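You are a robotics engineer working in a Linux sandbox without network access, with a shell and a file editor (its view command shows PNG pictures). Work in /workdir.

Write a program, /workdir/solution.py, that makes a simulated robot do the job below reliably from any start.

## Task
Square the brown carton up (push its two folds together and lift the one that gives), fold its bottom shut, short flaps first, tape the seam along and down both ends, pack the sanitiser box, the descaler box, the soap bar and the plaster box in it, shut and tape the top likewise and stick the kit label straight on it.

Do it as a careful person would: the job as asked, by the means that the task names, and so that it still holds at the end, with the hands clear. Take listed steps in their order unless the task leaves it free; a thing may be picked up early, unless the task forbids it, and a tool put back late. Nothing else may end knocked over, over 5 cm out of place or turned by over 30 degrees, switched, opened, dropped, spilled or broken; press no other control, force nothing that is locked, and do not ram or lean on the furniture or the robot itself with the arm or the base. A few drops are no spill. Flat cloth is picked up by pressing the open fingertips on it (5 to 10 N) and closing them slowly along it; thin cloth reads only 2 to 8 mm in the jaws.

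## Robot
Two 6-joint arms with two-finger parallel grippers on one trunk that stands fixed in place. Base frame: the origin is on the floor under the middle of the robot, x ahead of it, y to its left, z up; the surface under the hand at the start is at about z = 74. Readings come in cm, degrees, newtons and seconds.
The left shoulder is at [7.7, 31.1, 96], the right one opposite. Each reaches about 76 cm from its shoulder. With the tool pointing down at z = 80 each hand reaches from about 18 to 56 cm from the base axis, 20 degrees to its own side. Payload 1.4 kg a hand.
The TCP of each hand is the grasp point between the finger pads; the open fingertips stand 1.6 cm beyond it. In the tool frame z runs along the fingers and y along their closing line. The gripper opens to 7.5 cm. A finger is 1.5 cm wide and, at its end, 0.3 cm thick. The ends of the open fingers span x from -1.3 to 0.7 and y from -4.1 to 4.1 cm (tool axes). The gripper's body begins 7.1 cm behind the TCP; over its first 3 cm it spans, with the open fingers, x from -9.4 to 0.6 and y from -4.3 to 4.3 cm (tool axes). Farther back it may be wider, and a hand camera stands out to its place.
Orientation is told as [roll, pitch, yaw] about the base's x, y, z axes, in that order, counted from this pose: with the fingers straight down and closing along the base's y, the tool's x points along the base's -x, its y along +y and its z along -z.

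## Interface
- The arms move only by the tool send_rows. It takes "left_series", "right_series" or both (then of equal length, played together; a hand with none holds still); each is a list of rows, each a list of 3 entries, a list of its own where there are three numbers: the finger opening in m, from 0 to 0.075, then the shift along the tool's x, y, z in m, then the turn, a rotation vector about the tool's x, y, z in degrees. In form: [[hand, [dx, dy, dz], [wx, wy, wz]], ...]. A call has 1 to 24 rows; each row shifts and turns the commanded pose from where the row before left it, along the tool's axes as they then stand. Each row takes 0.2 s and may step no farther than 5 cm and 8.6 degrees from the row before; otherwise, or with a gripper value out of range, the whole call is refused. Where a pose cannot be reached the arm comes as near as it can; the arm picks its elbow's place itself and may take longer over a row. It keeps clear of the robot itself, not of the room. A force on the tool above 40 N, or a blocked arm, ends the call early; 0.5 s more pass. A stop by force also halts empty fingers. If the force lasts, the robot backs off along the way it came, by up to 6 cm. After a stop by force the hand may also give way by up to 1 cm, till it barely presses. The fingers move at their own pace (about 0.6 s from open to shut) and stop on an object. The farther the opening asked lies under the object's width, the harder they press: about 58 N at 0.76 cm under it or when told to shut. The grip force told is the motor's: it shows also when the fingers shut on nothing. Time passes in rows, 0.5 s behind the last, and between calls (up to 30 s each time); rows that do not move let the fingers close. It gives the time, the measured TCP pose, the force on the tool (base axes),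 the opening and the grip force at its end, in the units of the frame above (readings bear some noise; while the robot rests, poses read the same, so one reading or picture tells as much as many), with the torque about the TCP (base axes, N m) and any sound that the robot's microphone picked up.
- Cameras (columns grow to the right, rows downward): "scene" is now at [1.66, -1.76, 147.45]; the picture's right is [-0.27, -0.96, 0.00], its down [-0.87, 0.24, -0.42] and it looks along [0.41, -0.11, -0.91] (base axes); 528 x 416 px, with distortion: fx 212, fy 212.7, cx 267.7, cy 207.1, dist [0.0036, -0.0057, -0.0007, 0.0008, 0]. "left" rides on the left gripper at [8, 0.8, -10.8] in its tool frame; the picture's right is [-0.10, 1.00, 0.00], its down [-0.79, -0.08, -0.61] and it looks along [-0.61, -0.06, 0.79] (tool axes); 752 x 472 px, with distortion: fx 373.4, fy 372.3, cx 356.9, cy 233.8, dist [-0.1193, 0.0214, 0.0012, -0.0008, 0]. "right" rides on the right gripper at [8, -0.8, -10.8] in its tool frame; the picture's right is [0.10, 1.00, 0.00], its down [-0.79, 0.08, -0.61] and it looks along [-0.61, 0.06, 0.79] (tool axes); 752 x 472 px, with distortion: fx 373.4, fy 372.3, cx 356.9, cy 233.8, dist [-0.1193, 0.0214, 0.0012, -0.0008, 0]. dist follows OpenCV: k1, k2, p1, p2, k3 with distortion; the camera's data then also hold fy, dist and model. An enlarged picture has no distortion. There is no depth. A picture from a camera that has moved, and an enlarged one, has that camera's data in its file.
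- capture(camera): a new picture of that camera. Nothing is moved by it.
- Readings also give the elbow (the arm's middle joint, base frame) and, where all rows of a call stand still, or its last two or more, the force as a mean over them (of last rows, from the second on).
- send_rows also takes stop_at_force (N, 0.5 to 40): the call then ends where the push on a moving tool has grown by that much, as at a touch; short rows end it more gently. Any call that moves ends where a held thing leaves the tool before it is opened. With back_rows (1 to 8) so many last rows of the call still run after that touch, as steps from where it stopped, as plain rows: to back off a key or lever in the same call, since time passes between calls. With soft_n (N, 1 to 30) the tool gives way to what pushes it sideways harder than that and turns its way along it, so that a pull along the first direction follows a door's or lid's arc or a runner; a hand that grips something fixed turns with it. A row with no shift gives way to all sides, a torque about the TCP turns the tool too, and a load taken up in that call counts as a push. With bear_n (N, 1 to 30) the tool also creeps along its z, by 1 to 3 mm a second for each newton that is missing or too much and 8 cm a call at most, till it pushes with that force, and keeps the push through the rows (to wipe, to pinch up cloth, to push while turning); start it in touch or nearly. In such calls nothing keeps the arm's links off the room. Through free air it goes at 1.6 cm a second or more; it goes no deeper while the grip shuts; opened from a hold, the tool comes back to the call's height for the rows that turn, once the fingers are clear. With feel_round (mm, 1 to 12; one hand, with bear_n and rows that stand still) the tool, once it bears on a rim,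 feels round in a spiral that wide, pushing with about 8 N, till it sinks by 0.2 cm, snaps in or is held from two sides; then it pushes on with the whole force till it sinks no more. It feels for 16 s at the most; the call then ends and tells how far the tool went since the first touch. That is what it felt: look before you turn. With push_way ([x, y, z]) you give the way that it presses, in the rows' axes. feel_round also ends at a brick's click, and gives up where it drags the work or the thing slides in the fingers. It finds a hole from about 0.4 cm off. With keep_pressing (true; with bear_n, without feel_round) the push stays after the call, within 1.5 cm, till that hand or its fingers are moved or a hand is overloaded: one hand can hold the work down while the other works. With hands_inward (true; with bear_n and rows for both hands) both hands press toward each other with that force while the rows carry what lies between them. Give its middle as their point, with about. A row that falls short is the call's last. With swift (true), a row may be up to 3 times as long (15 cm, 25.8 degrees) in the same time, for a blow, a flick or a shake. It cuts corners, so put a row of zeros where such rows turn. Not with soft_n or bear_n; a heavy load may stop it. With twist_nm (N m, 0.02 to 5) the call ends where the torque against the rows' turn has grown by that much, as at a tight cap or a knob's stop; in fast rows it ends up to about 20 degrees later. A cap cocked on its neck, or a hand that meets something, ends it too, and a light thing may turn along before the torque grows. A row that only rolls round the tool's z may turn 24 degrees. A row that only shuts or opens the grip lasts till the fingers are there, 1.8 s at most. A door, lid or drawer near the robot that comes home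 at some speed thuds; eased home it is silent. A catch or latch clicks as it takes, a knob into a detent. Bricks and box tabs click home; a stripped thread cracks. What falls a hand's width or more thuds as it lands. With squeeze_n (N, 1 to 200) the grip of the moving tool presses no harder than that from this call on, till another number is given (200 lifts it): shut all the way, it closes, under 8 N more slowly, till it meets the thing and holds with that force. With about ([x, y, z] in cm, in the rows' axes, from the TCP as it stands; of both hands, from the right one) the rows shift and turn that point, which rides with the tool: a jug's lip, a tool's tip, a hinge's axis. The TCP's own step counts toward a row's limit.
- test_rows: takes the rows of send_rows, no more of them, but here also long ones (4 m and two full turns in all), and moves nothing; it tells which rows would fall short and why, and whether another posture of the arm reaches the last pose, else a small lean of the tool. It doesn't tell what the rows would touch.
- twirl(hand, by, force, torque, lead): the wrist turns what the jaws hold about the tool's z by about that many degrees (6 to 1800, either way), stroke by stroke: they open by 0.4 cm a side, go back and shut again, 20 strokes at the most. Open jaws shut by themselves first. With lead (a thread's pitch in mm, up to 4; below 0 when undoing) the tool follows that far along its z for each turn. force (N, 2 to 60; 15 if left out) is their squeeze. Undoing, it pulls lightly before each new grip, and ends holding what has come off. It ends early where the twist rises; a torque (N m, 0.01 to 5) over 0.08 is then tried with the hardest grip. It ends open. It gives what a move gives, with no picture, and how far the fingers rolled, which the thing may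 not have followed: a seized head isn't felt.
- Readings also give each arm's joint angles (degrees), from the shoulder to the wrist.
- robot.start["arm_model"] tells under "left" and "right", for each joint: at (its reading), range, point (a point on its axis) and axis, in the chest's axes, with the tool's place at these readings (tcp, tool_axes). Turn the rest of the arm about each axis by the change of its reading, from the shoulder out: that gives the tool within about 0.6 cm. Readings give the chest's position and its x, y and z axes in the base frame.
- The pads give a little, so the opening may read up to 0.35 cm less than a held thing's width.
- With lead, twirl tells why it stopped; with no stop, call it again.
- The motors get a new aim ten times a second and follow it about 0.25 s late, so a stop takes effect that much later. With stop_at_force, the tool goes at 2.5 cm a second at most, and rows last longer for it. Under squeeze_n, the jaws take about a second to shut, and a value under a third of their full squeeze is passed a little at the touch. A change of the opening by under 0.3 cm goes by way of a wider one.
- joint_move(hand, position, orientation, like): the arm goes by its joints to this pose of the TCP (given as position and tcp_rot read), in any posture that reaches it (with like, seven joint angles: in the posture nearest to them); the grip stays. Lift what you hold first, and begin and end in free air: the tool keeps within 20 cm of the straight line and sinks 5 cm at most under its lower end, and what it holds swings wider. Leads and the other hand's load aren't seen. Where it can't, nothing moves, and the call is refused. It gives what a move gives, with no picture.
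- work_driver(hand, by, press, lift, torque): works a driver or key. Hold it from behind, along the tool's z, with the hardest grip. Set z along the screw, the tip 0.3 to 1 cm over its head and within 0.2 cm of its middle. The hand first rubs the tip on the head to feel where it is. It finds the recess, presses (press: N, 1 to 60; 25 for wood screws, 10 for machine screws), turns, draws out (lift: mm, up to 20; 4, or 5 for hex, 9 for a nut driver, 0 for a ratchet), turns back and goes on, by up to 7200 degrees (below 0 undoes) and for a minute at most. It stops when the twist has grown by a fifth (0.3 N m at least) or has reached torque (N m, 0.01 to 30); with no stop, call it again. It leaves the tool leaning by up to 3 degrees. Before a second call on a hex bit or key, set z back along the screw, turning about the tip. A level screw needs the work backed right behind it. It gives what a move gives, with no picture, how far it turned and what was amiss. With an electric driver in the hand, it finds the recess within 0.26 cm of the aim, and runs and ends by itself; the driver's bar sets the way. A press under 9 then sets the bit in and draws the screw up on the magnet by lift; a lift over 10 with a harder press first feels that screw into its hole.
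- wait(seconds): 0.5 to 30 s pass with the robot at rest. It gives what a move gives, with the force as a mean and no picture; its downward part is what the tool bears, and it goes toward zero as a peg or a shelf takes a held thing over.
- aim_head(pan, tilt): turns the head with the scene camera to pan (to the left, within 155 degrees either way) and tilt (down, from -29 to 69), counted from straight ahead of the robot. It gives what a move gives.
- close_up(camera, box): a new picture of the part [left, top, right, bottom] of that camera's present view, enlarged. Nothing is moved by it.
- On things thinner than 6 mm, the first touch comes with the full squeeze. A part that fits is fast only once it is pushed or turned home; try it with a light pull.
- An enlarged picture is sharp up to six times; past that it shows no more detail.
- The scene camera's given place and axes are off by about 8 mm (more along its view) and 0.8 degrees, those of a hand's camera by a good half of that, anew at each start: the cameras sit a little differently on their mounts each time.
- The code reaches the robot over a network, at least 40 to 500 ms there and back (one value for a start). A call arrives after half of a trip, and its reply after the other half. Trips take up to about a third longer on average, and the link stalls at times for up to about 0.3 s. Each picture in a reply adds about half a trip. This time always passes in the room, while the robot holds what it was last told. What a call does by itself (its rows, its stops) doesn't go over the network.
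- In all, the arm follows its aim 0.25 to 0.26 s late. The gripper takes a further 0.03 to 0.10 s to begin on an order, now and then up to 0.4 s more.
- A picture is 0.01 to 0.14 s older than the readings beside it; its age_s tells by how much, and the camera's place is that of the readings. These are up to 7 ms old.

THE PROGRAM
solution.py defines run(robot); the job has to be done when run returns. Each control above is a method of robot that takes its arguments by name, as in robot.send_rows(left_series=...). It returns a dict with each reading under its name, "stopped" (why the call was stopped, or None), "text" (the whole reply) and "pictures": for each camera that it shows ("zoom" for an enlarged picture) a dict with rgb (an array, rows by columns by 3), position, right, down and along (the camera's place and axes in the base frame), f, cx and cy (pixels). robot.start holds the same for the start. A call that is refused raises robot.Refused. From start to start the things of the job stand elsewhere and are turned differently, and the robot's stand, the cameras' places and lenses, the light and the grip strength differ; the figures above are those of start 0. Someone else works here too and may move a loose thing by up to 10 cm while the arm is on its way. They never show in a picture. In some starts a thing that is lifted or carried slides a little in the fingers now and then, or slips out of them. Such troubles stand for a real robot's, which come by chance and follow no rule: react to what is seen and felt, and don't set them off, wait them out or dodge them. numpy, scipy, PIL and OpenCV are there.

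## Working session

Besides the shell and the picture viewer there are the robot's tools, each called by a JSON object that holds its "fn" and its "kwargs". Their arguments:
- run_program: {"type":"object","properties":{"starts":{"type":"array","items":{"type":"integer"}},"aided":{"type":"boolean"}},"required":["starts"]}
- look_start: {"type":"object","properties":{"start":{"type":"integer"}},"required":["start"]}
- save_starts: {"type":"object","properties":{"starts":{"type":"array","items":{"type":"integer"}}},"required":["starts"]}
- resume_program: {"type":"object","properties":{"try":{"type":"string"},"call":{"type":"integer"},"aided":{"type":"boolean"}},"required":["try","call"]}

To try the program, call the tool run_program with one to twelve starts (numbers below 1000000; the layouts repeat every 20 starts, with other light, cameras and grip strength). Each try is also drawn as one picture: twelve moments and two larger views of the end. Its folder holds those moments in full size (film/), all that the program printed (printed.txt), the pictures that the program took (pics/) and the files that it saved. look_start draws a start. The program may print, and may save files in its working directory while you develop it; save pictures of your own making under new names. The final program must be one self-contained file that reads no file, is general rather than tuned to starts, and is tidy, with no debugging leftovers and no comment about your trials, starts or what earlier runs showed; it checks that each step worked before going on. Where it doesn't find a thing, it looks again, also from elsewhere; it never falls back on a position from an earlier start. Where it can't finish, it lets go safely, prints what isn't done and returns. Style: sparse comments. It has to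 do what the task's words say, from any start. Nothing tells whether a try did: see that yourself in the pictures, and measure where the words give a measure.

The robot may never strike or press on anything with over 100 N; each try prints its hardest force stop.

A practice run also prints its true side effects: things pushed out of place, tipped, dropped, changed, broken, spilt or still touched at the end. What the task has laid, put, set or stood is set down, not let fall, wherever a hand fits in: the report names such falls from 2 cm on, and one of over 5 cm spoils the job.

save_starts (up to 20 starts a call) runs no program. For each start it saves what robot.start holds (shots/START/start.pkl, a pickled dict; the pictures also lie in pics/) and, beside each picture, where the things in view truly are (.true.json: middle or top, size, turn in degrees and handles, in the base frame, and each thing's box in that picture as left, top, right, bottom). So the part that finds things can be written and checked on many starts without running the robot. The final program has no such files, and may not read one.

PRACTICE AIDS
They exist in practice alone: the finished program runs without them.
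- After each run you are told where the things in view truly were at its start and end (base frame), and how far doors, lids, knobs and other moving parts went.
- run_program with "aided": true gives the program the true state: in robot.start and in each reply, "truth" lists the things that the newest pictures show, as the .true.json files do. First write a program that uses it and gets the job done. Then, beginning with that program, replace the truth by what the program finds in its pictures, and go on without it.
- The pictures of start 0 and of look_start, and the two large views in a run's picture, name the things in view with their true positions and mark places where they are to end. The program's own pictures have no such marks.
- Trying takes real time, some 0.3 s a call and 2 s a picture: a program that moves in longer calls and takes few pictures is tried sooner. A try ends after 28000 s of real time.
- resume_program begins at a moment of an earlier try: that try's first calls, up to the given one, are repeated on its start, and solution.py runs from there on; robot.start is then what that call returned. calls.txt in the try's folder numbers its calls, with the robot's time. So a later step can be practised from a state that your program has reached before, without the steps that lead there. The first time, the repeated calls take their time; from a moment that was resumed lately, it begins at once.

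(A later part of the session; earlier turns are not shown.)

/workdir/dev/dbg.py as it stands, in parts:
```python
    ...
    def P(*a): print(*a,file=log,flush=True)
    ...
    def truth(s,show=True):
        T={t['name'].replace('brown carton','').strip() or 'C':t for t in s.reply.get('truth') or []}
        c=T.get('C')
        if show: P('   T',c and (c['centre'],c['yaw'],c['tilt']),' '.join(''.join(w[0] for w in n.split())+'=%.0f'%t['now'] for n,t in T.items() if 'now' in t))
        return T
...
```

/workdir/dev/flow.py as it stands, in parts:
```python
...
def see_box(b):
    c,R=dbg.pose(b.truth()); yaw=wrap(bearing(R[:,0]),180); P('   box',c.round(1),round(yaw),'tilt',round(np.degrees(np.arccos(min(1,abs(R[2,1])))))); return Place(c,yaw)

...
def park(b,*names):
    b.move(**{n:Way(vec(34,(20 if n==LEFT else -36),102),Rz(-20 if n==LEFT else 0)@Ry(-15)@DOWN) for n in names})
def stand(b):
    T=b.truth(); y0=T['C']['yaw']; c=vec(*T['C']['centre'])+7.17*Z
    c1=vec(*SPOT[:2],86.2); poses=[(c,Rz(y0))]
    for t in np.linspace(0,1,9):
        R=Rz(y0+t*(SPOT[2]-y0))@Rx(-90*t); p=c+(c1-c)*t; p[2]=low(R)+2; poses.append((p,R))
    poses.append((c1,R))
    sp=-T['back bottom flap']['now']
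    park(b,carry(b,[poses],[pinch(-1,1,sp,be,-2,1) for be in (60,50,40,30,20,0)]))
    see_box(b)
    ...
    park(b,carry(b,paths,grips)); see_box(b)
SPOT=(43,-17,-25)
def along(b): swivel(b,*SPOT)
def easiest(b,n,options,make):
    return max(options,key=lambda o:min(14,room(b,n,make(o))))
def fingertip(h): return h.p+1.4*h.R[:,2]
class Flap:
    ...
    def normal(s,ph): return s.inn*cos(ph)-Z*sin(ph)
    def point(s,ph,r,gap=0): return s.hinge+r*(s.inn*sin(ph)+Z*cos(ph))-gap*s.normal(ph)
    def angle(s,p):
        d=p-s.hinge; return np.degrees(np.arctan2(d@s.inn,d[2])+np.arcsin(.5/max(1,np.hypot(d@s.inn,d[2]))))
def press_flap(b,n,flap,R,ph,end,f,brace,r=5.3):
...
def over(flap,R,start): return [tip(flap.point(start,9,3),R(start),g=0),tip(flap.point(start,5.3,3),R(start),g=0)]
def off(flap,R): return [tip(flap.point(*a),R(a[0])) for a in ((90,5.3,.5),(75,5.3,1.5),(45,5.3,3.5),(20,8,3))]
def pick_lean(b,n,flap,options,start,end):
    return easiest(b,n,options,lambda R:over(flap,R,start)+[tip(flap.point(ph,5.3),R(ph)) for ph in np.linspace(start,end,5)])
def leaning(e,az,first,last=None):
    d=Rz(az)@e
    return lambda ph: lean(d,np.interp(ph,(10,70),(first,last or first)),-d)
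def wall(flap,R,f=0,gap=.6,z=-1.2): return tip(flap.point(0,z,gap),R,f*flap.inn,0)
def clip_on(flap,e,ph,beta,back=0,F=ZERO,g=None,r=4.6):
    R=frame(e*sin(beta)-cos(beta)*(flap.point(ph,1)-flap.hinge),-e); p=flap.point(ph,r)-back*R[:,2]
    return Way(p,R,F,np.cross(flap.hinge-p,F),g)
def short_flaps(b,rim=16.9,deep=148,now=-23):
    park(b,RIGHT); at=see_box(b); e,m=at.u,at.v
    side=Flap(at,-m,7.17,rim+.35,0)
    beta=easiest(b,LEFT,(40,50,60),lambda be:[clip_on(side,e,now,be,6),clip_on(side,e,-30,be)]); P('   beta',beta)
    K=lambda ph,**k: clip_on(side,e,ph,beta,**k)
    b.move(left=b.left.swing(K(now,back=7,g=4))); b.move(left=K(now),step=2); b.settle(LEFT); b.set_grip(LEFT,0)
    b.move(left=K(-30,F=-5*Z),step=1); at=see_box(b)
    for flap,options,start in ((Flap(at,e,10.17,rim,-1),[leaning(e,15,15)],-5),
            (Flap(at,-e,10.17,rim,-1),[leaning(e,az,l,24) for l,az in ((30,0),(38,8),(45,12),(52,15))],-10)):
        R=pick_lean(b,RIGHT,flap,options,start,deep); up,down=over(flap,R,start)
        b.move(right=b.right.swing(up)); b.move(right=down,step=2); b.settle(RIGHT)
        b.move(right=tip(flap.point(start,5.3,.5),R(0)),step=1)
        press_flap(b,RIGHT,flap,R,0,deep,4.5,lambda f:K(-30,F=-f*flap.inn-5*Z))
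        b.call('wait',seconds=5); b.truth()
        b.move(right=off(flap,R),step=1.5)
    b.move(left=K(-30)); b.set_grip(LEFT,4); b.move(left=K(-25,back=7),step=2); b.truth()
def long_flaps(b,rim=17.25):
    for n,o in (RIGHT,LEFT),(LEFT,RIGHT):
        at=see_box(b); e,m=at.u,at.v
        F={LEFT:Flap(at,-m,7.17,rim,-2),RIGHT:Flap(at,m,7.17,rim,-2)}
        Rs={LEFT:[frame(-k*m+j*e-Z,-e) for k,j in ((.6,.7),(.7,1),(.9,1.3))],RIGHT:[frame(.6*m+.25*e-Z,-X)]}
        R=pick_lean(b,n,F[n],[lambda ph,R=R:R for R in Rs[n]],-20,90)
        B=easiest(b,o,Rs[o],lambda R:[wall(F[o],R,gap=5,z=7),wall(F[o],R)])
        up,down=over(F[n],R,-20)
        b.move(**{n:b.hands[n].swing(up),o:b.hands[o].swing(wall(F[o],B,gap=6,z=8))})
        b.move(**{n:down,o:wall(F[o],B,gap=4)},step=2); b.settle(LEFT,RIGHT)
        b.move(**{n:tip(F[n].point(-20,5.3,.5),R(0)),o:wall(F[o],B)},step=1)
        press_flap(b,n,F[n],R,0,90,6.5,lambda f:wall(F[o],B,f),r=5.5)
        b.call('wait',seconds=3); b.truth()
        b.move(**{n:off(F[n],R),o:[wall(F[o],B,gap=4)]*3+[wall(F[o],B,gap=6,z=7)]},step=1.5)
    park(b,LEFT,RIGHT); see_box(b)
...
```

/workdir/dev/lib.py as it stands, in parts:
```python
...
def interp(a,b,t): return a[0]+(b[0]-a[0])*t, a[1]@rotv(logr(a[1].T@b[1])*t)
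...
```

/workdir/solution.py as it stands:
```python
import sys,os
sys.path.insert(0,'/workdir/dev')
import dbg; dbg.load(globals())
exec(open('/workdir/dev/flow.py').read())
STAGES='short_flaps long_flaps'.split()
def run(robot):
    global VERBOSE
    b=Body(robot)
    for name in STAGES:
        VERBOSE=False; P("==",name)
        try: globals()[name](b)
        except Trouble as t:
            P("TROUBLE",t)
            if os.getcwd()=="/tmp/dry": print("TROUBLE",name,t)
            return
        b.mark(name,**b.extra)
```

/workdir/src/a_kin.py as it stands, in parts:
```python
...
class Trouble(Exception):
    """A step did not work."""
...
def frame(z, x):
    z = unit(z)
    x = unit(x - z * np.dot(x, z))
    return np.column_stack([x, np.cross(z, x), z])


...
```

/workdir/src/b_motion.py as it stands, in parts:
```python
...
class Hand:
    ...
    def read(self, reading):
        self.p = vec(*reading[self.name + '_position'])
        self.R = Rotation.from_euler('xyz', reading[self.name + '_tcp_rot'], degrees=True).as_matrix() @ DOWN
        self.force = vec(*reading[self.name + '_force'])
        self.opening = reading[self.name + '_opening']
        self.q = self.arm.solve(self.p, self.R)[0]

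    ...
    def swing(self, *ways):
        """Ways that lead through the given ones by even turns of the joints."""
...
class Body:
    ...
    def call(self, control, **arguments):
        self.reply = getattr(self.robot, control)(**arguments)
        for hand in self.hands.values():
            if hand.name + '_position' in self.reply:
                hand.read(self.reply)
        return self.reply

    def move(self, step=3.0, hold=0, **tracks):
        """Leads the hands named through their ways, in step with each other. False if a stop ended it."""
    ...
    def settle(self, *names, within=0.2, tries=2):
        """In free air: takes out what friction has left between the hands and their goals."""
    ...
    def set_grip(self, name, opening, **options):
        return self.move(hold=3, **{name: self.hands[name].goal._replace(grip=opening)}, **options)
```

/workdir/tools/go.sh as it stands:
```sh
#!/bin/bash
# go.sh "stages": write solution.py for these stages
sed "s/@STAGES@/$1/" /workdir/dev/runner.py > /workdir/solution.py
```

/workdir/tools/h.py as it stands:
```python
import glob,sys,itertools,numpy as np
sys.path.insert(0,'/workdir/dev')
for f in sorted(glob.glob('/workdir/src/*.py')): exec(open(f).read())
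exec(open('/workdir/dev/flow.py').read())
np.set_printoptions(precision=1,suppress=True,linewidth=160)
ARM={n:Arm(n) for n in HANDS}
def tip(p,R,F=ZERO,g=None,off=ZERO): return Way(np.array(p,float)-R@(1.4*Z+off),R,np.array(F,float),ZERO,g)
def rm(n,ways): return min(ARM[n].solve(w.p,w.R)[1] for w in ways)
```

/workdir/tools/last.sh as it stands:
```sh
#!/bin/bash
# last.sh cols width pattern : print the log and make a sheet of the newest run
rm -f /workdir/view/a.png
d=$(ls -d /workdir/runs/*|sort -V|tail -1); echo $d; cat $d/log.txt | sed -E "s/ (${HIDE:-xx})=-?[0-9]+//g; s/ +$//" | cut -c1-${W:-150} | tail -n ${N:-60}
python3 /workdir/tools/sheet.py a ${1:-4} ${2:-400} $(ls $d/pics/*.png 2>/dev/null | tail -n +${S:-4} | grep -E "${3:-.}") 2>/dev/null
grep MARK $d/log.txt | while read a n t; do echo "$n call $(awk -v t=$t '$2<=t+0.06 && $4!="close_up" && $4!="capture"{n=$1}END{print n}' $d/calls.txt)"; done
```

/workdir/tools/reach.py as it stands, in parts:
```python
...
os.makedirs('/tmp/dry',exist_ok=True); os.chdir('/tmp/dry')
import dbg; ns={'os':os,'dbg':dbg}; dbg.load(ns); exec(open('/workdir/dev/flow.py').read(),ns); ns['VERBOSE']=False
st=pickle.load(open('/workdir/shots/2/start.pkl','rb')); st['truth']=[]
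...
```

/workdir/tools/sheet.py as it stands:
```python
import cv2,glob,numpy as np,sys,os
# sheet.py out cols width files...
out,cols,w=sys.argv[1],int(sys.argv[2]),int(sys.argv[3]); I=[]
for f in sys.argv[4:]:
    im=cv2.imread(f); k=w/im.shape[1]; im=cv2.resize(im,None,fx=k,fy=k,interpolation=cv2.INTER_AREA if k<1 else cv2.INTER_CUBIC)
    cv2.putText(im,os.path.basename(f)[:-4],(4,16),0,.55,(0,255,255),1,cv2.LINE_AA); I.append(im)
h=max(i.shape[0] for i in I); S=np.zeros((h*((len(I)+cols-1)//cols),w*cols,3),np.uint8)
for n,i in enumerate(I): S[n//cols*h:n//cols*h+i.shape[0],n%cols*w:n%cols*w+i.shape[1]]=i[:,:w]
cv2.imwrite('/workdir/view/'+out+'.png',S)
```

{"fn": "resume_program", "kwargs": {"try": "070_start2", "call": 35, "aided": true}}

```text
start 2: the program ran to its end; ended at 118 s after 22 calls; force stops 0; side effects: kit carton left is still touched; kit carton back bottom is still touched; kit carton left bottom is still touched; picture: runs/071_start2/film.png
truly, at the start (base frame, cm): brown carton middle [46.9, -7.4, 74.2], turned -81.0 degrees; sanitiser box middle [36.3, 16.4, 76.6], turned 75.0 degrees; brown carton inside top [42.5, -8.2, 81.3], turned -81.0 degrees; descaler box middle [38.9, 28.1, 76.3], turned 80.0 degrees; soap bar middle [44.5, 14.5, 76.1], turned 75.0 degrees; plaster box middle [47.1, 26.3, 76.2], turned 80.0 degrees; kit label middle [57.5, 16.2, 81.5], turned -77.0 degrees; brown carton left bottom flap middle [38.2, -5.8, 74.8], turned to 0.0 degrees (shut 90.0, open 0.0); brown carton front bottom flap middle [38.4, -8.9, 74.2], turned to 0.0 degrees (shut 90.0, open 0.0); brown carton left wall middle [46.4, -4.5, 74.8], turned to 2.0 degrees (shut 90.0, open 0.0); brown carton back bottom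 flap middle [40.7, -22.7, 75.1], turned to 0.0 degrees (shut 90.0, open 0.0); brown carton back wall middle [49.2, -21.2, 75.1], turned to 178.0 degrees (shut 90.0, open 0.0); brown carton left top flap middle [54.5, -3.1, 74.8], turned to 0.0 degrees (shut 90.0, open 0.0); stores board middle [41.7, 21.3, 74.4], turned 77.0 degrees; brown carton front top flap middle [55.4, -6.0, 74.2], turned to 0.0 degrees (shut 90.0, open 0.0); brown carton back top flap middle [57.7, -19.8, 75.1], turned to 0.0 degrees (shut 90.0, open 0.0)
truly, at the end (base frame, cm): brown carton middle [48.4, -24.9, 86.1], turned -23.0 degrees; sanitiser box middle [36.3, 16.4, 76.6], turned 75.0 degrees; brown carton inside top [51.2, -18.3, 90.6], turned -23.0 degrees; descaler box middle [38.9, 28.1, 76.3], turned 80.0 degrees; soap bar middle [44.5, 14.5, 76.1], turned 75.0 degrees; plaster box middle [47.1, 26.3, 76.2], turned 80.0 degrees; kit label middle [57.5, 16.2, 81.5], turned -77.0 degrees; brown carton back bottom flap middle [47.3, -9.0, 94.3], turned to -30.1 degrees (shut 90.0, open 0.0); brown carton left bottom flap middle [39.7, -13.6, 94.0], turned to 27.9 degrees (shut 90.0, open 0.0); brown carton left wall middle [38.1, -13.8, 86.1], turned to 121.2 degrees (shut 90.0, open 0.0); brown carton back wall middle [46.5, -10.7, 86.1], turned to 58.8 degrees (shut 90.0, open 0.0); brown carton left top flap middle [38.1, -13.8, 77.9], turned to 0.1 degrees (shut 90.0, open 0.0); brown carton front bottom flap middle [48.4, -24.9, 94.8], turned to 0.4 degrees (shut 90.0, open 0.0); brown carton right bottom flap middle [56.9, -21.7, 94.4], turned to -1.4 degrees (shut 90.0, open 0.0); brown carton back top flap middle [46.5, -10.9, 77.5], turned to 3.4 degrees (shut 90.0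, open 0.0); brown carton right wall middle [56.8, -21.7, 86.1], turned to 121.2 degrees (shut 90.0, open 0.0)
truly, parts that move: brown carton left bottom flap turns from 90 (shut) to 0 (open) degrees: 0 at the start, 0 to 31.1 on the way, 27.9 at the end; brown carton front bottom flap turns from 90 (shut) to 0 (open) degrees: 0 at the start, 0 to 0.4 on the way, 0.4 at the end; brown carton left wall turns from 90 (shut) to 0 (open) degrees: 2 at the start, 2 to 121.2 on the way, 121.2 at the end; brown carton back bottom flap turns from 90 (shut) to 0 (open) degrees: 0 at the start, -30.3 to 0 on the way, -30.1 at the end; brown carton back wall turns from 90 (shut) to 0 (open) degrees: 178 at the start, 58.8 to 178 on the way, 58.8 at the end; brown carton left top flap turns from 90 (shut) to 0 (open) degrees: 0 at the start, 0 to 0.1 on the way, 0.1 at the end; brown carton front top flap turns from 90 (shut) to 0 (open) degrees: 0 at the start, -2.5 to 1.3 on the way, -2.5 at the end; brown carton back top flap turns from 90 (shut) to 0 (open) degrees: 0 at the start, -0.8 to 3.4 on the way, 3.4 at the end
```

```bash
cd /workdir; HIDE="bw|.tf|rw" tools/last.sh 4 400
```

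```text
/workdir/runs/071_start2
resumed /workdir/runs/065_start2/states.pkl
== short_flaps
   T ([39.8, -23.6, 86.1], -24.0, 90) fbf=0 lbf=0 rbf=-1 lw=86 bbf=-23
   box [ 43.1 -17.2  86.1] -25 tilt 0
   beta 40
   T ([39.8, -23.8, 86.4], -23.0, 91) bbf=-28 rbf=-1 lbf=0 fbf=0 lw=86
   box [ 43.1 -17.4  86.3] -25 tilt 1
    24 34 5.9 4.5 [-30, 7] [46.1, -25.4, 86.2] 113
    58 56 6.4 4.5 [-30, 22] [47.3, -25.4, 86.1] 117
    80 81 5.1 4.5 [-30, 28] [47.8, -25.3, 86.1] 120
    105 98 4.6 4.5 [-30, 31] [48.2, -25.2, 86.1] 121
    122 100 4.5 4.5 [-30, 29] [48.3, -25.1, 86.1] 121
    124 101 4.5 5.7 [-30, 29] [48.3, -25.0, 86.1] 121
    125 101 4.5 6.9 [-30, 29] [48.3, -25.0, 86.1] 121
    125 101 4.5 8.1 [-30, 29] [48.3, -24.9, 86.1] 121
    125 103 4.5 9.3 [-30, 28] [48.3, -24.9, 86.1] 121
    127 106 4.5 10.5 [-30, 28] [48.4, -24.9, 86.1] 121
TROUBLE flap
```

```bash
cd /workdir; python3 - <<'E'
s=open('dev/flow.py').read()
i=s.index("def short_flaps"); j=s.index("def long_flaps")
s=s[:i]+'''def short_flaps(b,rim=16.9,deep=148,now=-23):
    park(b,RIGHT)
    for far in True,False:
        at=see_box(b); e,m=at.u,at.v
        anchor,way,ph=(Flap(at,e,10.17,rim,2),-m,0) if far else (Flap(at,-m,7.17,rim+.35,0),e,now)
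        beta=easiest(b,LEFT,(30,40,50,60),lambda be:[clip_on(anchor,way,ph,be,6),clip_on(anchor,way,ph-8,be)]); P('   beta',beta)
        K=lambda ph,**k: clip_on(anchor,way,ph,beta,**k)
        up=K(ph,back=7,g=4)
        b.move(left=b.left.swing(up._replace(p=up.p+3*Z),up)); b.move(left=K(ph),step=2); b.settle(LEFT); b.set_grip(LEFT,0)
        b.move(left=K(ph-8,F=-5*Z),step=1); at=see_box(b); e=at.u
        flap,options,start=(Flap(at,-e,10.17,rim,-1),[leaning(e,az,l,24) for l,az in ((30,0),(38,8),(45,12),(52,15))],-10) if far else (Flap(at,e,10.17,rim,0),[leaning(e,15,15)],-5)
        R=pick_lean(b,RIGHT,flap,options,start,deep); up,down=over(flap,R,start)
        b.move(right=b.right.swing(up._replace(p=up.p+2*Z),up)); b.move(right=down,step=2); b.settle(RIGHT)
        b.move(right=tip(flap.point(start,5.3,.5),R(0)),step=1)
        press_flap(b,RIGHT,flap,R,0,deep,4.5,lambda f:K(ph-8,F=-f*flap.inn-5*Z))
        b.call('wait',seconds=5); b.truth()
        b.move(right=off(flap,R),step=1.5)
        b.move(left=K(ph-8)); b.set_grip(LEFT,4); b.move(left=K(ph-4,back=7),step=2); b.truth()
        if far: park(b,RIGHT)
'''+s[j:]
open('dev/flow.py','w').write(s)
E
python3 tools/dry.py runs/065_start2/stand.pkl | tail -5; SPOTS="(43,-17),(46,-17),(40,-25),(46,-25)" AZ="-25" python3 tools/reach.py "short_flaps"
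```

```text
dry ok
(43, -17) -25 L14far R15q4    
(46, -17) -25 L11far R15q4    
(40, -25) -25 L13far R16q4    
(46, -25) -25 L1far R16far    
```

{"fn": "resume_program", "kwargs": {"try": "070_start2", "call": 35, "aided": true}}

```text
start 2: the program ran to its end; ended at 122 s after 23 calls; force stops 0; side effects: kit carton left bottom is still touched; kit carton is still touched; kit carton right bottom is still touched; kit carton front bottom is still touched; picture: runs/072_start2/film.png
truly, at the start (base frame, cm): brown carton middle [46.9, -7.4, 74.2], turned -81.0 degrees; sanitiser box middle [36.3, 16.4, 76.6], turned 75.0 degrees; brown carton inside top [42.5, -8.2, 81.3], turned -81.0 degrees; descaler box middle [38.9, 28.1, 76.3], turned 80.0 degrees; soap bar middle [44.5, 14.5, 76.1], turned 75.0 degrees; plaster box middle [47.1, 26.3, 76.2], turned 80.0 degrees; kit label middle [57.5, 16.2, 81.5], turned -77.0 degrees; brown carton left bottom flap middle [38.2, -5.8, 74.8], turned to 0.0 degrees (shut 90.0, open 0.0); brown carton front bottom flap middle [38.4, -8.9, 74.2], turned to 0.0 degrees (shut 90.0, open 0.0); brown carton left wall middle [46.4, -4.5, 74.8], turned to 2.0 degrees (shut 90.0, open 0.0); brown carton back bottom flap middle [40.7, -22.7, 75.1], turned to 0.0 degrees (shut 90.0, open 0.0); brown carton back wall middle [49.2, -21.2, 75.1], turned to 178.0 degrees (shut 90.0, open 0.0); brown carton left top flap middle [54.5, -3.1, 74.8], turned to 0.0 degrees (shut 90.0, open 0.0); stores board middle [41.7, 21.3, 74.4], turned 77.0 degrees; brown carton front top flap middle [55.4, -6.0, 74.2], turned to 0.0 degrees (shut 90.0, open 0.0); brown carton back top flap middle [57.7, -19.8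, 75.1], turned to 0.0 degrees (shut 90.0, open 0.0)
truly, at the end (base frame, cm): brown carton middle [40.9, -19.8, 86.1], turned -1.0 degrees; sanitiser box middle [36.3, 16.4, 76.6], turned 75.0 degrees; brown carton inside top [41.0, -12.7, 90.6], turned -1.0 degrees; descaler box middle [38.9, 28.1, 76.3], turned 80.0 degrees; soap bar middle [44.5, 14.5, 76.1], turned 75.0 degrees; plaster box middle [47.1, 26.3, 76.2], turned 80.0 degrees; brown carton left bottom flap middle [33.0, -12.8, 94.4], turned to -7.9 degrees (shut 90.0, open 0.0); brown carton front bottom flap middle [40.9, -21.0, 94.6], turned to -18.8 degrees (shut 90.0, open 0.0); brown carton left wall middle [33.4, -13.0, 86.2], turned to 67.6 degrees (shut 90.0, open 0.0); brown carton right bottom flap middle [52.1, -12.7, 93.9], turned to 31.1 degrees (shut 90.0, open 0.0); brown carton right wall middle [53.8, -13.4, 86.1], turned to 67.6 degrees (shut 90.0, open 0.0); brown carton back bottom flap middle [46.4, -5.2, 94.5], turned to -22.6 degrees (shut 90.0, open 0.0); brown carton back wall middle [46.4, -6.6, 86.1], turned to 112.4 degrees (shut 90.0, open 0.0); brown carton front top flap middle [40.8, -20.1, 77.5], turned to -4.8 degrees (shut 90.0, open 0.0); brown carton left top flap middle [33.4, -13.0, 77.9], turned to 0.1 degrees (shut 90.0, open 0.0); brown carton right top flap middle [53.7, -13.4, 77.9], turned to 0.6 degrees (shut 90.0, open 0.0)
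truly, parts that move: brown carton left bottom flap turns from 90 (shut) to 0 (open) degrees: 0 at the start, -7.9 to 1 on the way, -7.9 at the end; brown carton front bottom flap turns from 90 (shut) to 0 (open) degrees: 0 at the start, -18.8 to 0.4 on the way, -18.8 at the end; brown carton left wall turns from 90 (shut) to 0 (open) degrees: 2 at the start, 2 to 88.4 on the way, 67.6 at the end; brown carton back bottom flap turns from 90 (shut) to 0 (open) degrees: 0 at the start, -22.9 to 0 on the way, -22.6 at the end; brown carton back wall turns from 90 (shut) to 0 (open) degrees: 178 at the start, 91.6 to 178 on the way, 112.4 at the end; brown carton left top flap turns from 90 (shut) to 0 (open) degrees: 0 at the start, 0 to 0.1 on the way, 0.1 at the end; brown carton front top flap turns from 90 (shut) to 0 (open) degrees: 0 at the start, -4.8 to 1.4 on the way, -4.8 at the end; brown carton back top flap turns from 90 (shut) to 0 (open) degrees: 0 at the start, -0.8 to 0 on the way, -0.2 at the end
```

```bash
cd /workdir; HIDE="bw|.tf|rw" tools/last.sh 4 400
```

```text
/workdir/runs/072_start2
resumed /workdir/runs/065_start2/states.pkl
== short_flaps
   T ([39.8, -23.6, 86.1], -24.0, 90) fbf=0 lbf=0 rbf=-1 lw=86 bbf=-23
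   box [ 43.1 -17.2  86.1] -25 tilt 0
   beta 50
   T ([39.8, -23.0, 86.7], -21.0, 90) lbf=-2 lw=88 bbf=-23 fbf=0 rbf=-1
   box [ 42.6 -16.4  86.7] -22 tilt 3
    24 28 5.4 4.5 [32, -23] [39.6, -23.2, 86.7] 88
    52 43 5.1 4.5 [-7, 42, -23] [40.2, -21.8, 86.1] 79
    67 72 6.2 4.5 [-7, -6, 27, -23] [40.5, -20.2, 86.1] 69
    96 94 5.9 4.5 [-8, -16, 30, -23] [40.8, -20.0, 86.1] 68
    118 100 5.6 4.5 [-8, -17, 30, -23] [40.8, -20.0, 86.1] 68
    124 102 5.6 5.7 [-8, -18, 30, -23] [40.8, -19.9, 86.1] 68
    126 103 5.6 6.9 [-8, -18, 31, -23] [40.8, -19.9, 86.1] 68
    127 103 5.6 8.1 [-8, -18, 31, -23] [40.9, -19.9, 86.1] 68
    127 105 5.6 9.3 [-8, -18, 31, -23] [40.9, -19.9, 86.1] 68
    129 106 5.7 10.5 [-8, -19, 31, -23] [40.9, -19.8, 86.1] 68
TROUBLE flap
```

```bash
cd /workdir; ls runs/072_start2/film; tail -25 runs/072_start2/calls.txt | cut -c1-110; cat tools/tips.py; python3 tools/tips.py runs/072_start2 0 30 "(42.6,-16.4),-22"
```

```text
00_86s.png
01_95s.png
02_95s.png
03_101s.png
04_101s.png
05_107s.png
06_107s.png
07_113s.png
08_113s.png
09_119s.png
10_119s.png
11_122s.png
34 87.4 s send_rows
35 88.7 s send_rows
36 89.9 s send_rows
37 95.3 s send_rows
38 96.3 s send_rows
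39 97.7 s send_rows
40 98.6 s send_rows
41 99.6 s send_rows
42 101.2 s send_rows
43 102.6 s send_rows
44 105.6 s send_rows
45 106.5 s send_rows
46 107.5 s send_rows
47 108.5 s send_rows
48 109.7 s send_rows
49 111.5 s send_rows
50 113.2 s send_rows
51 114.4 s send_rows
52 116.0 s send_rows
53 117.4 s send_rows
54 118.4 s send_rows
55 119.4 s send_rows
56 120.2 s send_rows
57 120.9 s send_rows
58 121.7 s send_rows
exec(open('/workdir/tools/h.py').read())
import json
L=[json.loads(l) for l in open(sys.argv[1]+'/rec.jsonl')]
at=Place(*eval(sys.argv[4]))
for r in L[int(sys.argv[2]):int(sys.argv[3])]:
    A=ARM[r['h']]; f=lambda q:(lambda p,R:at.R.T@(p+1.4*R[:,2]-at.o))(*A.pose(np.array(q)))
    print(r['h'][0],'goal',f(r['goal']),'is',f(r['q']),'F',at.R.T@np.array(r['F']))
r goal [ -0.3 -21.3  26.6] is [ -0.6 -21.4  26.9] F [0. 0. 0.]
l goal [-9.1  6.3 25.1] is [-9.5  6.2 24.2] F [0. 0. 0.]
l goal [-9.4  0.9 20.6] is [-9.4  1.  20.4] F [0. 0. 0.]
l goal [-9.4  0.9 20.6] is [-9.2  0.9 20.3] F [0. 0. 0.]
l goal [-9.4  0.9 20.6] is [-9.3  0.9 20.3] F [0. 0. 0.]
l goal [-9.4  0.9 20.6] is [-9.3  0.9 20. ] F [0. 0. 0.]
l goal [-9.9  0.9 20.6] is [-10.6   1.1  19.8] F [ 0.  0. -5.]
r goal [14.7 -1.  25.2] is [14.1 -1.2 25.3] F [0. 0. 0.]
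r goal [14.  -1.  21.6] is [13.8 -1.2 21. ] F [0. 0. 0.]
r goal [14.  -1.  21.6] is [14.1 -0.9 21.4] F [0. 0. 0.]
r goal [14.  -1.  21.6] is [14.2 -0.8 21.6] F [0. 0. 0.]
r goal [11.6 -1.  22. ] is [12.2 -1.  22.7] F [0. 0. 0.]
r goal [ 8.5 -1.  21.9] is [ 8.1 -1.4 21.9] F [-4.4 -0.  -1.1]
l goal [-9.9  0.9 20.6] is [-10.2   1.3  19.7] F [ 4.4  0.  -5. ]
r goal [ 6.3 -1.  20.5] is [ 7.  -0.8 21. ] F [-3.3 -0.  -3. ]
l goal [-9.9  0.9 20.6] is [-10.    1.1  19.8] F [ 3.3  0.  -5. ]
r goal [ 5.5 -1.  19.4] is [ 4.4 -1.3 19.3] F [-2.4 -0.  -3.8]
l goal [-9.9  0.9 20.6] is [-10.    1.1  19.8] F [ 2.4  0.  -5. ]
r goal [ 4.8 -1.  16.8] is [ 4.2 -1.5 17. ] F [-0.3 -0.  -4.5]
l goal [-9.9  0.9 20.6] is [-10.    1.   19.8] F [ 0.3  0.  -5. ]
r goal [ 5.2 -1.  14.8] is [ 4.6 -1.5 16.4] F [-0.  -0.  -4.5]
l goal [-9.9  0.9 20.6] is [-10.    1.   19.8] F [ 0.  0. -5.]
r goal [ 5.5 -1.  14.3] is [ 4.6 -1.4 16.2] F [-0.  -0.  -5.7]
l goal [-9.9  0.9 20.6] is [-10.    1.   19.8] F [ 0.  0. -5.]
r goal [ 5.6 -1.  14.2] is [ 4.6 -1.4 16.2] F [-0.  -0.  -6.9]
l goal [-9.9  0.9 20.6] is [-10.    1.   19.8] F [ 0.  0. -5.]
r goal [ 5.6 -1.  14.1] is [ 4.6 -1.4 16.1] F [-0.  -0.  -8.1]
l goal [-9.9  0.9 20.6] is [-10.    1.   19.8] F [ 0.  0. -5.]
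r goal [ 5.6 -1.  14.1] is [ 4.6 -1.3 15.9] F [-0.  -0.  -9.3]
l goal [-9.9  0.9 20.6] is [-10.    1.   19.8] F [ 0.  0. -5.]
```

```bash
cd /workdir; python3 - <<'E'
from PIL import Image
fs=['03_101s','05_107s','07_113s','11_122s']
ims=[Image.open(f'runs/072_start2/film/{f}.png') for f in fs]; print(ims[0].size)
W,H=ims[0].size
out=Image.new('RGB',(1400,420))
for i,im in enumerate(ims): out.paste(im.crop((int(W*.38),int(H*.15),int(W*.78),int(H*.76))).resize((350,420),Image.LANCZOS),(350*i,0))
out.save('view/a.png')
E
```

```text
(640, 400)
```

View /workdir/view/a.png

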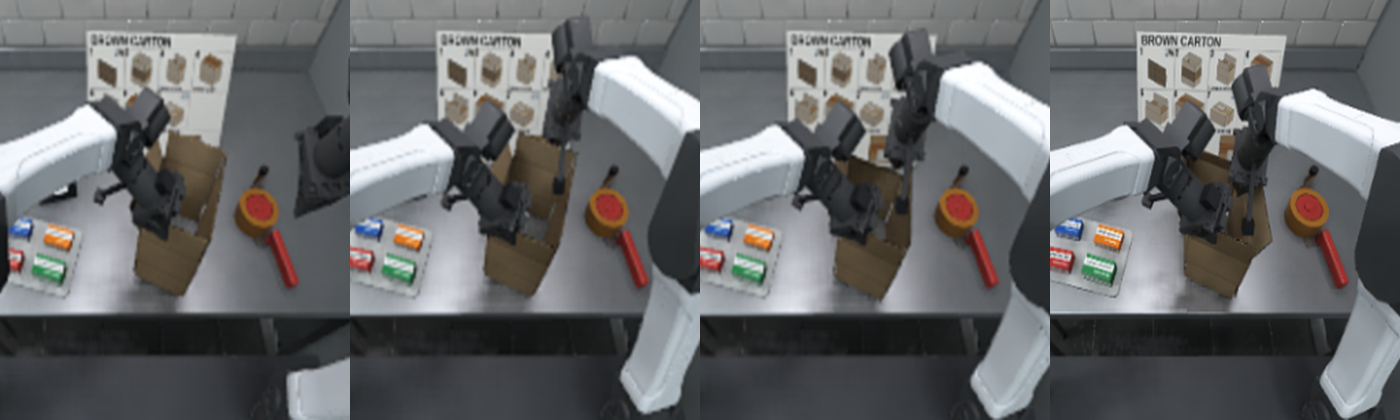

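```bash
cd /workdir; python3 - <<'E'
s=open('dev/flow.py').read()
i=s.index("def short_flaps"); j=s.index("def long_flaps")
s=s[:i]+'''def short_flaps(b,rim=16.9,deep=148,now=-23):
    park(b,RIGHT); at=see_box(b); e,m=at.u,at.v
    side=Flap(at,-m,7.17,rim+.35,2)
    beta=easiest(b,LEFT,(40,50,60),lambda be:[clip_on(side,e,now,be,6),clip_on(side,e,-30,be)]); P('   beta',beta)
    K=lambda ph,**k: clip_on(side,e,ph,beta,**k)
    b.move(left=b.left.swing(K(now,back=7,g=4))); b.move(left=K(now),step=2); b.settle(LEFT); b.set_grip(LEFT,0)
    b.move(left=K(-30,F=-5*Z),step=1); at=see_box(b)
    for flap,options,start in ((Flap(at,e,10.17,rim,1),[leaning(e,0,15)],-5),
            (Flap(at,-e,10.17,rim,1),[leaning(e,az,l,24) for l,az in ((30,0),(38,8),(45,12),(52,15))],-10)):
        R=pick_lean(b,RIGHT,flap,options,start,deep); up,down=[w._replace(grip=7) for w in over(flap,R,start)]
        b.move(right=b.right.swing(up)); b.move(right=down,step=2); b.settle(RIGHT)
        b.move(right=tip(flap.point(start,5.3,.5),R(0)),step=1)
        press_flap(b,RIGHT,flap,R,0,deep,4.5,lambda f:K(-30,F=-f*flap.inn-5*Z))
        b.call('wait',seconds=5); b.truth()
        b.move(right=off(flap,R),step=1.5)
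    b.move(left=K(-30)); b.set_grip(LEFT,4); b.move(left=K(-25,back=7),step=2); b.truth()
'''+s[j:]
s=s.replace("np.interp(ph,(10,70),(first,last or first)),-d)","np.interp(ph,(10,70),(first,last or first)),-e)")
open('dev/flow.py','w').write(s)
E
python3 tools/dry.py runs/065_start2/stand.pkl | tail -5; SPOTS="(43,-17),(46,-17),(40,-25),(46,-25)" AZ="-25" python3 tools/reach.py "short_flaps"
```

```text
dry ok
(43, -17) -25 L19far R11q4    
(46, -17) -25 L22q4 R10q4     
(40, -25) -25 L21far R13q4    
(46, -25) -25 L18far R14far   
```

{"fn": "resume_program", "kwargs": {"try": "070_start2", "call": 35, "aided": true}}

```text
start 2: the program ran to its end; ended at 119 s after 22 calls; force stops 0; side effects: kit carton left is still touched; kit carton left bottom is still touched; kit carton back bottom is still touched; picture: runs/073_start2/film.png
truly, at the start (base frame, cm): brown carton middle [46.9, -7.4, 74.2], turned -81.0 degrees; sanitiser box middle [36.3, 16.4, 76.6], turned 75.0 degrees; brown carton inside top [42.5, -8.2, 81.3], turned -81.0 degrees; descaler box middle [38.9, 28.1, 76.3], turned 80.0 degrees; soap bar middle [44.5, 14.5, 76.1], turned 75.0 degrees; plaster box middle [47.1, 26.3, 76.2], turned 80.0 degrees; kit label middle [57.5, 16.2, 81.5], turned -77.0 degrees; brown carton left bottom flap middle [38.2, -5.8, 74.8], turned to 0.0 degrees (shut 90.0, open 0.0); brown carton front bottom flap middle [38.4, -8.9, 74.2], turned to 0.0 degrees (shut 90.0, open 0.0); brown carton left wall middle [46.4, -4.5, 74.8], turned to 2.0 degrees (shut 90.0, open 0.0); brown carton back bottom flap middle [40.7, -22.7, 75.1], turned to 0.0 degrees (shut 90.0, open 0.0); brown carton back wall middle [49.2, -21.2, 75.1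], turned to 178.0 degrees (shut 90.0, open 0.0); brown carton left top flap middle [54.5, -3.1, 74.8], turned to 0.0 degrees (shut 90.0, open 0.0); stores board middle [41.7, 21.3, 74.4], turned 77.0 degrees; brown carton front top flap middle [55.4, -6.0, 74.2], turned to 0.0 degrees (shut 90.0, open 0.0); brown carton back top flap middle [57.7, -19.8, 75.1], turned to 0.0 degrees (shut 90.0, open 0.0)
truly, at the end (base frame, cm): brown carton middle [52.3, -22.4, 86.1], turned -23.0 degrees; sanitiser box middle [36.3, 16.4, 76.6], turned 75.0 degrees; descaler box middle [38.9, 28.1, 76.3], turned 80.0 degrees; soap bar middle [44.5, 14.5, 76.1], turned 75.0 degrees; plaster box middle [47.1, 26.3, 76.2], turned 80.0 degrees; kit label middle [57.5, 16.2, 81.5], turned -77.0 degrees; brown carton back bottom flap middle [47.9, -7.5, 94.1], turned to -26.7 degrees (shut 90.0, open 0.0); brown carton left bottom flap middle [42.0, -11.1, 93.9], turned to 26.6 degrees (shut 90.0, open 0.0); brown carton left wall middle [40.4, -11.9, 86.0], turned to 135.0 degrees (shut 90.0, open 0.0); brown carton back wall middle [47.2, -9.1, 85.9], turned to 45.0 degrees (shut 90.0, open 0.0); brown carton left top flap middle [39.9, -12.2, 77.8], turned to -7.8 degrees (shut 90.0, open 0.0); brown carton front bottom flap middle [52.4, -22.2, 94.8], turned to 0.4 degrees (shut 90.0, open 0.0); brown carton right bottom flap middle [59.3, -19.4, 94.3], turned to -1.4 degrees (shut 90.0, open 0.0); brown carton right wall middle [59.1, -19.6, 86.0], turned to 135.0 degrees (shut 90.0, open 0.0); brown carton back top flap middle [46.8, -10.1, 77.4], turned to 14.1 degrees (shut 90.0, open 0.0); brown carton front top flap middle [52.2, -22.7, 77.5], turned to -2.3 degrees (shut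 90.0, open 0.0)
truly, parts that move: brown carton left bottom flap turns from 90 (shut) to 0 (open) degrees: 0 at the start, 0 to 31.9 on the way, 26.6 at the end; brown carton front bottom flap turns from 90 (shut) to 0 (open) degrees: 0 at the start, 0 to 0.4 on the way, 0.4 at the end; brown carton left wall turns from 90 (shut) to 0 (open) degrees: 2 at the start, 2 to 135 on the way, 135 at the end; brown carton back bottom flap turns from 90 (shut) to 0 (open) degrees: 0 at the start, -29.1 to 0 on the way, -26.7 at the end; brown carton back wall turns from 90 (shut) to 0 (open) degrees: 178 at the start, 45 to 178 on the way, 45 at the end; brown carton left top flap turns from 90 (shut) to 0 (open) degrees: 0 at the start, -7.8 to 0.1 on the way, -7.8 at the end; brown carton front top flap turns from 90 (shut) to 0 (open) degrees: 0 at the start, -2.3 to 1.3 on the way, -2.3 at the end; brown carton back top flap turns from 90 (shut) to 0 (open) degrees: 0 at the start, -0.9 to 14.1 on the way, 14.1 at the end
```

```bash
cd /workdir; HIDE="bw|.tf|rw" tools/last.sh 4 400
```

```text
/workdir/runs/073_start2
resumed /workdir/runs/065_start2/states.pkl
== short_flaps
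   T ([39.8, -23.6, 86.1], -24.0, 90) fbf=0 lbf=0 rbf=-1 lw=86 bbf=-23
   box [ 43.1 -17.2  86.1] -25 tilt 0
   beta 40
   T ([39.9, -23.6, 86.3], -23.0, 91) bbf=-28 rbf=-1 lbf=0 fbf=0 lw=86
   box [ 43.2 -17.2  86.2] -25 tilt 1
    24 28 5.1 4.5 [-29, 23] [41.7, -24.4, 86.3] 94
    52 49 5.1 4.5 [-29, 26] [48.2, -24.9, 86.4] 120
    73 73 4.7 4.5 [-28, 27] [51.6, -23.9, 86.4] 135
    97 96 4.2 4.5 [-28, 32] [51.8, -23.6, 86.4] 135
    120 102 3.8 4.5 [-28, 30, 9] [52.0, -23.1, 86.1] 135
    126 104 3.8 5.7 [-28, 29, 10] [52.1, -23.0, 86.1] 135
    128 105 3.8 6.9 [-28, 29, -6, 11] [52.2, -22.8, 86.1] 135
    129 107 3.7 8.1 [-28, 28, -6, 12] [52.2, -22.7, 86.1] 135
    131 110 3.7 9.3 [-27, 27, -7, 13] [52.3, -22.5, 86.1] 135
    134 113 3.7 10.5 [-27, 27, -8, 14] [52.3, -22.4, 86.1] 135
TROUBLE flap
```

```bash
cd /workdir; python3 - <<'E'
s=open('dev/flow.py').read()
s=s.replace("def stand(b):\n","def stand(b,SPOT=None):\n    SPOT=SPOT or ACROSS\n")
s=s.replace("SPOT=(43,-17,-25)","SPOT=(43,-17,-25); ACROSS=(40,-8,-85)")
s=s.replace("def long_flaps",'''def short_pair(b,rim=16.9,deep=148,r=5.3):
    park(b,LEFT,RIGHT); at=see_box(b); e=at.u if at.u[1]<0 else -at.u
    F={LEFT:Flap(at,e,10.17,rim),RIGHT:Flap(at,-e,10.17,rim)}
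    mk=lambda inn,l,fw: (lambda ph: frame(np.tan(np.radians(np.interp(ph,(10,100),(l,22))))*inn+fw*X-Z,-inn))
    R={n:pick_lean(b,n,F[n],[mk(F[n].inn,l,fw) for fw in (0,.15,.3) for l in (25,35,45)],-5,deep) for n in HANDS}
    W={n:[w._replace(grip=6) for w in over(F[n],R[n],-5)] for n in HANDS}
    b.move(**{n:b.hands[n].swing(W[n][0]._replace(p=W[n][0].p-4*F[n].inn)) for n in HANDS})
    b.move(**{n:W[n][1] for n in HANDS},step=2); b.settle(*HANDS)
    b.move(**{n:tip(F[n].point(-5,r,.5),R[n](0)) for n in HANDS},step=1)
    ph,f=0,4.5
    for _ in range(12):
        goal=min(ph+24,deep); way=min(90,ph+14)
        b.move(**{n:tip(F[n].point(goal,r,.5),R[n](goal),f*F[n].normal(way)) for n in HANDS},step=.6)
        A=[F[n].angle(fingertip(b.hands[n])) for n in HANDS]; now=np.mean(A)
        T=b.truth(False); P('   ',round(goal),np.round(A),round(f,1),[round(t['now']) for k,t in T.items() if 'flap' in k and abs(t['now'])>5],T.get('C',{}).get('centre'),round(T.get('left wall',{}).get('now',0)))
        if now>deep-5: break
        if now<min(ph+10,deep): f+=1.2
        ph=max(now,ph)
    else: raise Trouble('flap')
    b.call('wait',seconds=5); b.truth()
    b.move(**{n:off(F[n],R[n]) for n in HANDS},step=1.5); park(b,LEFT,RIGHT); see_box(b)
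def long_flaps''')
open('dev/flow.py','w').write(s)
E
cat tools/reach.py | head -30; SPOTS="(36,-8),(40,-8),(44,-8),(47,-8),(40,-15),(44,-15),(47,-15),(40,-22),(44,-22),(44,0)" AZ="-70,-80,-90,-100" python3 tools/reach.py "short_pair"
```

```text
import sys,os,pickle
src=open('/workdir/tools/dry.py').read().split('a=sys.argv[1]')[0]; exec(src)
os.makedirs('/tmp/dry',exist_ok=True); os.chdir('/tmp/dry')
import dbg; ns={'os':os,'dbg':dbg}; dbg.load(ns); exec(open('/workdir/dev/flow.py').read(),ns); ns['VERBOSE']=False
st=pickle.load(open('/workdir/shots/2/start.pkl','rb')); st['truth']=[]
Hand=ns['Hand']; cm=Hand.commands; low={}
def commands(s,ways):
    r=[s.arm.solve(w.p,w.R) for w in ways]; k=min(range(len(r)),key=lambda i:r[i][1] if i==len(r)-1 or ways[i].force.any() else r[i][1]+8)
    q,v=r[k]; j=np.minimum(q-s.arm.LOW,s.arm.HIGH-q); 
    low[s.name]=min(low.get(s.name,(99,'')),(round(v),'q%d'%(j.argmin()+1) if abs(j.min()-v)<.01 else 'far'))
    try: return cm(s,ways)
    except ns['Trouble']: return [(w,(w.p,w.R),s.lead) for w in ways]
Hand.commands=commands
AZ=[int(a) for a in os.environ.get('AZ','-15,-25,-35').split(',')]
for spot in eval(os.environ.get('SPOTS','(48,-14),(44,-12),(43,-17),(40,-22),(36,-22),(36,-28)')):
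  for az in AZ:
    out=[]
    for name in sys.argv[1].split():
        os.environ['BOX']='%g,%g,86.2,%g,-1'%(*spot,az); ns['SPOT']=(*spot,az); b=ns['Body'](Mock(st)); ns['park'](b,'left','right'); low.clear()
        b.extra={'at':(spot,az)}
        eval(name if '(' in name else name+'(b)',ns,{'b':b}); out.append(' '.join('%s%d%s'%(k[0].upper(),*v) for k,v in sorted(low.items())).ljust(16))
    print(spot,az,'|'.join(out))
(36, -8) -70 L18q4 R10q6     
(36, -8) -80 L18q4 R17q4     
(36, -8) -90 L17q4 R15q4     
(36, -8) -100 L12q4 R11q4     
(40, -8) -70 L18q4 R10q6     
(40, -8) -80 L18q4 R17q4     
(40, -8) -90 L18q4 R15q4     
(40, -8) -100 L9q4 R11q4      
(44, -8) -70 L15far R9q4     
(44, -8) -80 L15far R17q4    
(44, -8) -90 L14far R13q4    
(44, -8) -100 L15far R10q4    
(47, -8) -70 L17far R3q4     
(47, -8) -80 L17far R15q4    
(47, -8) -90 L17far R17q4    
(47, -8) -100 L14far R9q4     
(40, -15) -70 L16far R-2q6    
(40, -15) -80 L17far R6q6     
(40, -15) -90 L14far R15q6    
(40, -15) -100 L13far R13q4    
(44, -15) -70 L15far R-1q6    
(44, -15) -80 L16far R7q6     
(44, -15) -90 L13far R16q6    
(44, -15) -100 L9far R13q4     
(47, -15) -70 L12far R-3q4    
(47, -15) -80 L9far R8q6      
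(47, -15) -90 L6far R17q4     
(47, -15) -100 L1far R12q4     
(40, -22) -70 L4far R-14q4    
(40, -22) -80 L4far R-7q6     
(40, -22) -90 L1far R1q6      
(40, -22) -100 L-2far R9q6     
(44, -22) -70 L-2far R-12q6   
(44, -22) -80 L-7far R-4q6    
(44, -22) -90 L-9far R4q6     
(44, -22) -100 L-13far R13q6   
(44, 0) -70 L18q4 R13q4     
(44, 0) -80 L14q4 R17q4     
(44, 0) -90 L9q4 R9q4       
(44, 0) -100 L18q4 R14q4     
```

```bash
cd /workdir; sed -i 's/ACROSS=(40,-8,-85)/ACROSS=(42,-12,-85)/' dev/flow.py; tools/go.sh "stand"; ls runs/065_start2/*.pkl runs/06[0-4]*/*.pkl | head -20; tools/go.sh "stand short_pair along long_flaps"; BOX=42,-12,86.2,-85,-1 python3 tools/reach.py "short_pair" | head -1
```

```text
runs/060_start2/gun_down.pkl
runs/060_start2/states.pkl
runs/061_start2/gun_down.pkl
runs/061_start2/states.pkl
runs/061_start2/tape1.pkl
runs/061_start2/tape2.pkl
runs/062_start2/look_gun.pkl
runs/062_start2/states.pkl
runs/063_start2/states.pkl
runs/063_start2/tape3.pkl
runs/064_start2/gun_down.pkl
runs/064_start2/look_far.pkl
runs/064_start2/states.pkl
runs/064_start2/tape.pkl
runs/065_start2/long_flaps.pkl
runs/065_start2/short_flaps.pkl
runs/065_start2/stand.pkl
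runs/065_start2/states.pkl
(48, -14) -15 L4far R-54far   
```

{"fn": "resume_program", "kwargs": {"try": "070_start2", "call": 23, "aided": true}}

```text
start 2: the program ran to its end; ended at 73 s after 5 calls; force stops 0; side effects: kit carton back bottom is still touched; picture: runs/074_start2/film.png
truly, at the start (base frame, cm): brown carton middle [46.9, -7.4, 74.2], turned -81.0 degrees; sanitiser box middle [36.3, 16.4, 76.6], turned 75.0 degrees; brown carton inside top [42.5, -8.2, 81.3], turned -81.0 degrees; descaler box middle [38.9, 28.1, 76.3], turned 80.0 degrees; soap bar middle [44.5, 14.5, 76.1], turned 75.0 degrees; plaster box middle [47.1, 26.3, 76.2], turned 80.0 degrees; kit label middle [57.5, 16.2, 81.5], turned -77.0 degrees; brown carton left bottom flap middle [38.2, -5.8, 74.8], turned to 0.0 degrees (shut 90.0, open 0.0); brown carton front bottom flap middle [38.4, -8.9, 74.2], turned to 0.0 degrees (shut 90.0, open 0.0); brown carton left wall middle [46.4, -4.5, 74.8], turned to 2.0 degrees (shut 90.0, open 0.0); brown carton back bottom flap middle [40.7, -22.7, 75.1], turned to 0.0 degrees (shut 90.0, open 0.0); brown carton back wall middle [49.2, -21.2, 75.1], turned to 178.0 degrees (shut 90.0, open 0.0); brown carton left top flap middle [54.5, -3.1, 74.8], turned to 0.0 degrees (shut 90.0, open 0.0); stores board middle [41.7, 21.3, 74.4], turned 77.0 degrees; brown carton front top flap middle [55.4, -6.0, 74.2], turned to 0.0 degrees (shut 90.0, open 0.0); brown carton back top flap middle [57.7, -19.8, 75.1], turned to 0.0 degrees (shut 90.0, open 0.0)
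truly, at the end (base frame, cm): brown carton middle [46.4, -6.8, 74.3], turned -80.0 degrees; sanitiser box middle [36.3, 16.4, 76.6], turned 75.0 degrees; soap bar middle [44.5, 14.5, 76.1], turned 75.0 degrees; plaster box middle [47.1, 26.3, 76.2], turned 80.0 degrees; kit label middle [57.5, 16.2, 81.5], turned -77.0 degrees; brown carton back bottom flap middle [38.2, -8.5, 89.9], turned to -21.3 degrees (shut 90.0, open 0.0); brown carton back wall middle [46.4, -7.1, 88.6], turned to 91.8 degrees (shut 90.0, open 0.0); brown carton left bottom flap middle [36.6, 1.7, 81.4], turned to 0.0 degrees (shut 90.0, open 0.0); brown carton right bottom flap middle [40.0, -18.5, 81.5], turned to -1.4 degrees (shut 90.0, open 0.0); brown carton left wall middle [44.7, 3.1, 81.4], turned to 88.2 degrees (shut 90.0, open 0.0); brown carton front bottom flap middle [37.9, -8.3, 74.3], turned to 0.2 degrees (shut 90.0, open 0.0); brown carton right wall middle [48.1, -17.0, 81.5], turned to 88.2 degrees (shut 90.0, open 0.0); brown carton back top flap middle [54.9, -5.6, 88.6], turned to -0.2 degrees (shut 90.0, open 0.0); brown carton left top flap middle [52.8, 4.5, 81.4], turned to 0.1 degrees (shut 90.0, open 0.0); brown carton right top flap middle [56.3, -15.5, 81.5], turned to 0.6 degrees (shut 90.0, open 0.0); brown carton front top flap middle [54.9, -5.3, 74.3], turned to 0.7 degrees (shut 90.0, open 0.0)
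truly, parts that move: brown carton left bottom flap turns from 90 (shut) to 0 (open) degrees: 0 at the start, 0 to 0 on the way, 0 at the end; brown carton front bottom flap turns from 90 (shut) to 0 (open) degrees: 0 at the start, 0 to 0.2 on the way, 0.2 at the end; brown carton left wall turns from 90 (shut) to 0 (open) degrees: 2 at the start, 2 to 89.6 on the way, 88.2 at the end; brown carton back bottom flap turns from 90 (shut) to 0 (open) degrees: 0 at the start, -21.7 to 0 on the way, -21.3 at the end; brown carton back wall turns from 90 (shut) to 0 (open) degrees: 178 at the start, 90.4 to 178 on the way, 91.8 at the end; brown carton left top flap turns from 90 (shut) to 0 (open) degrees: 0 at the start, 0 to 0.1 on the way, 0.1 at the end; brown carton front top flap turns from 90 (shut) to 0 (open) degrees: 0 at the start, 0 to 0.7 on the way, 0.7 at the end; brown carton back top flap turns from 90 (shut) to 0 (open) degrees: 0 at the start, -0.2 to 0 on the way, -0.2 at the end
```

```bash
cd /workdir; HIDE="bw|.tf|rw" tools/last.sh 4 400
```

```text
/workdir/runs/074_start2
resumed /workdir/runs/046_start2/states.pkl
== stand
   T ([46.4, -6.8, 74.2], -80.0, 0) bbf=-22 rbf=-1 lbf=0 fbf=-0 lw=90
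   carry left 0 0 -4
   T ([46.4, -6.8, 74.2], -80.0, 0) bbf=-18 lbf=0 rbf=-1 lw=89 fbf=0
   T ([46.4, -6.8, 74.3], -80.0, 1) bbf=-21 lbf=0 rbf=-1 lw=88 fbf=0
TROUBLE the left hand cannot reach [51. -9. 98.]
```

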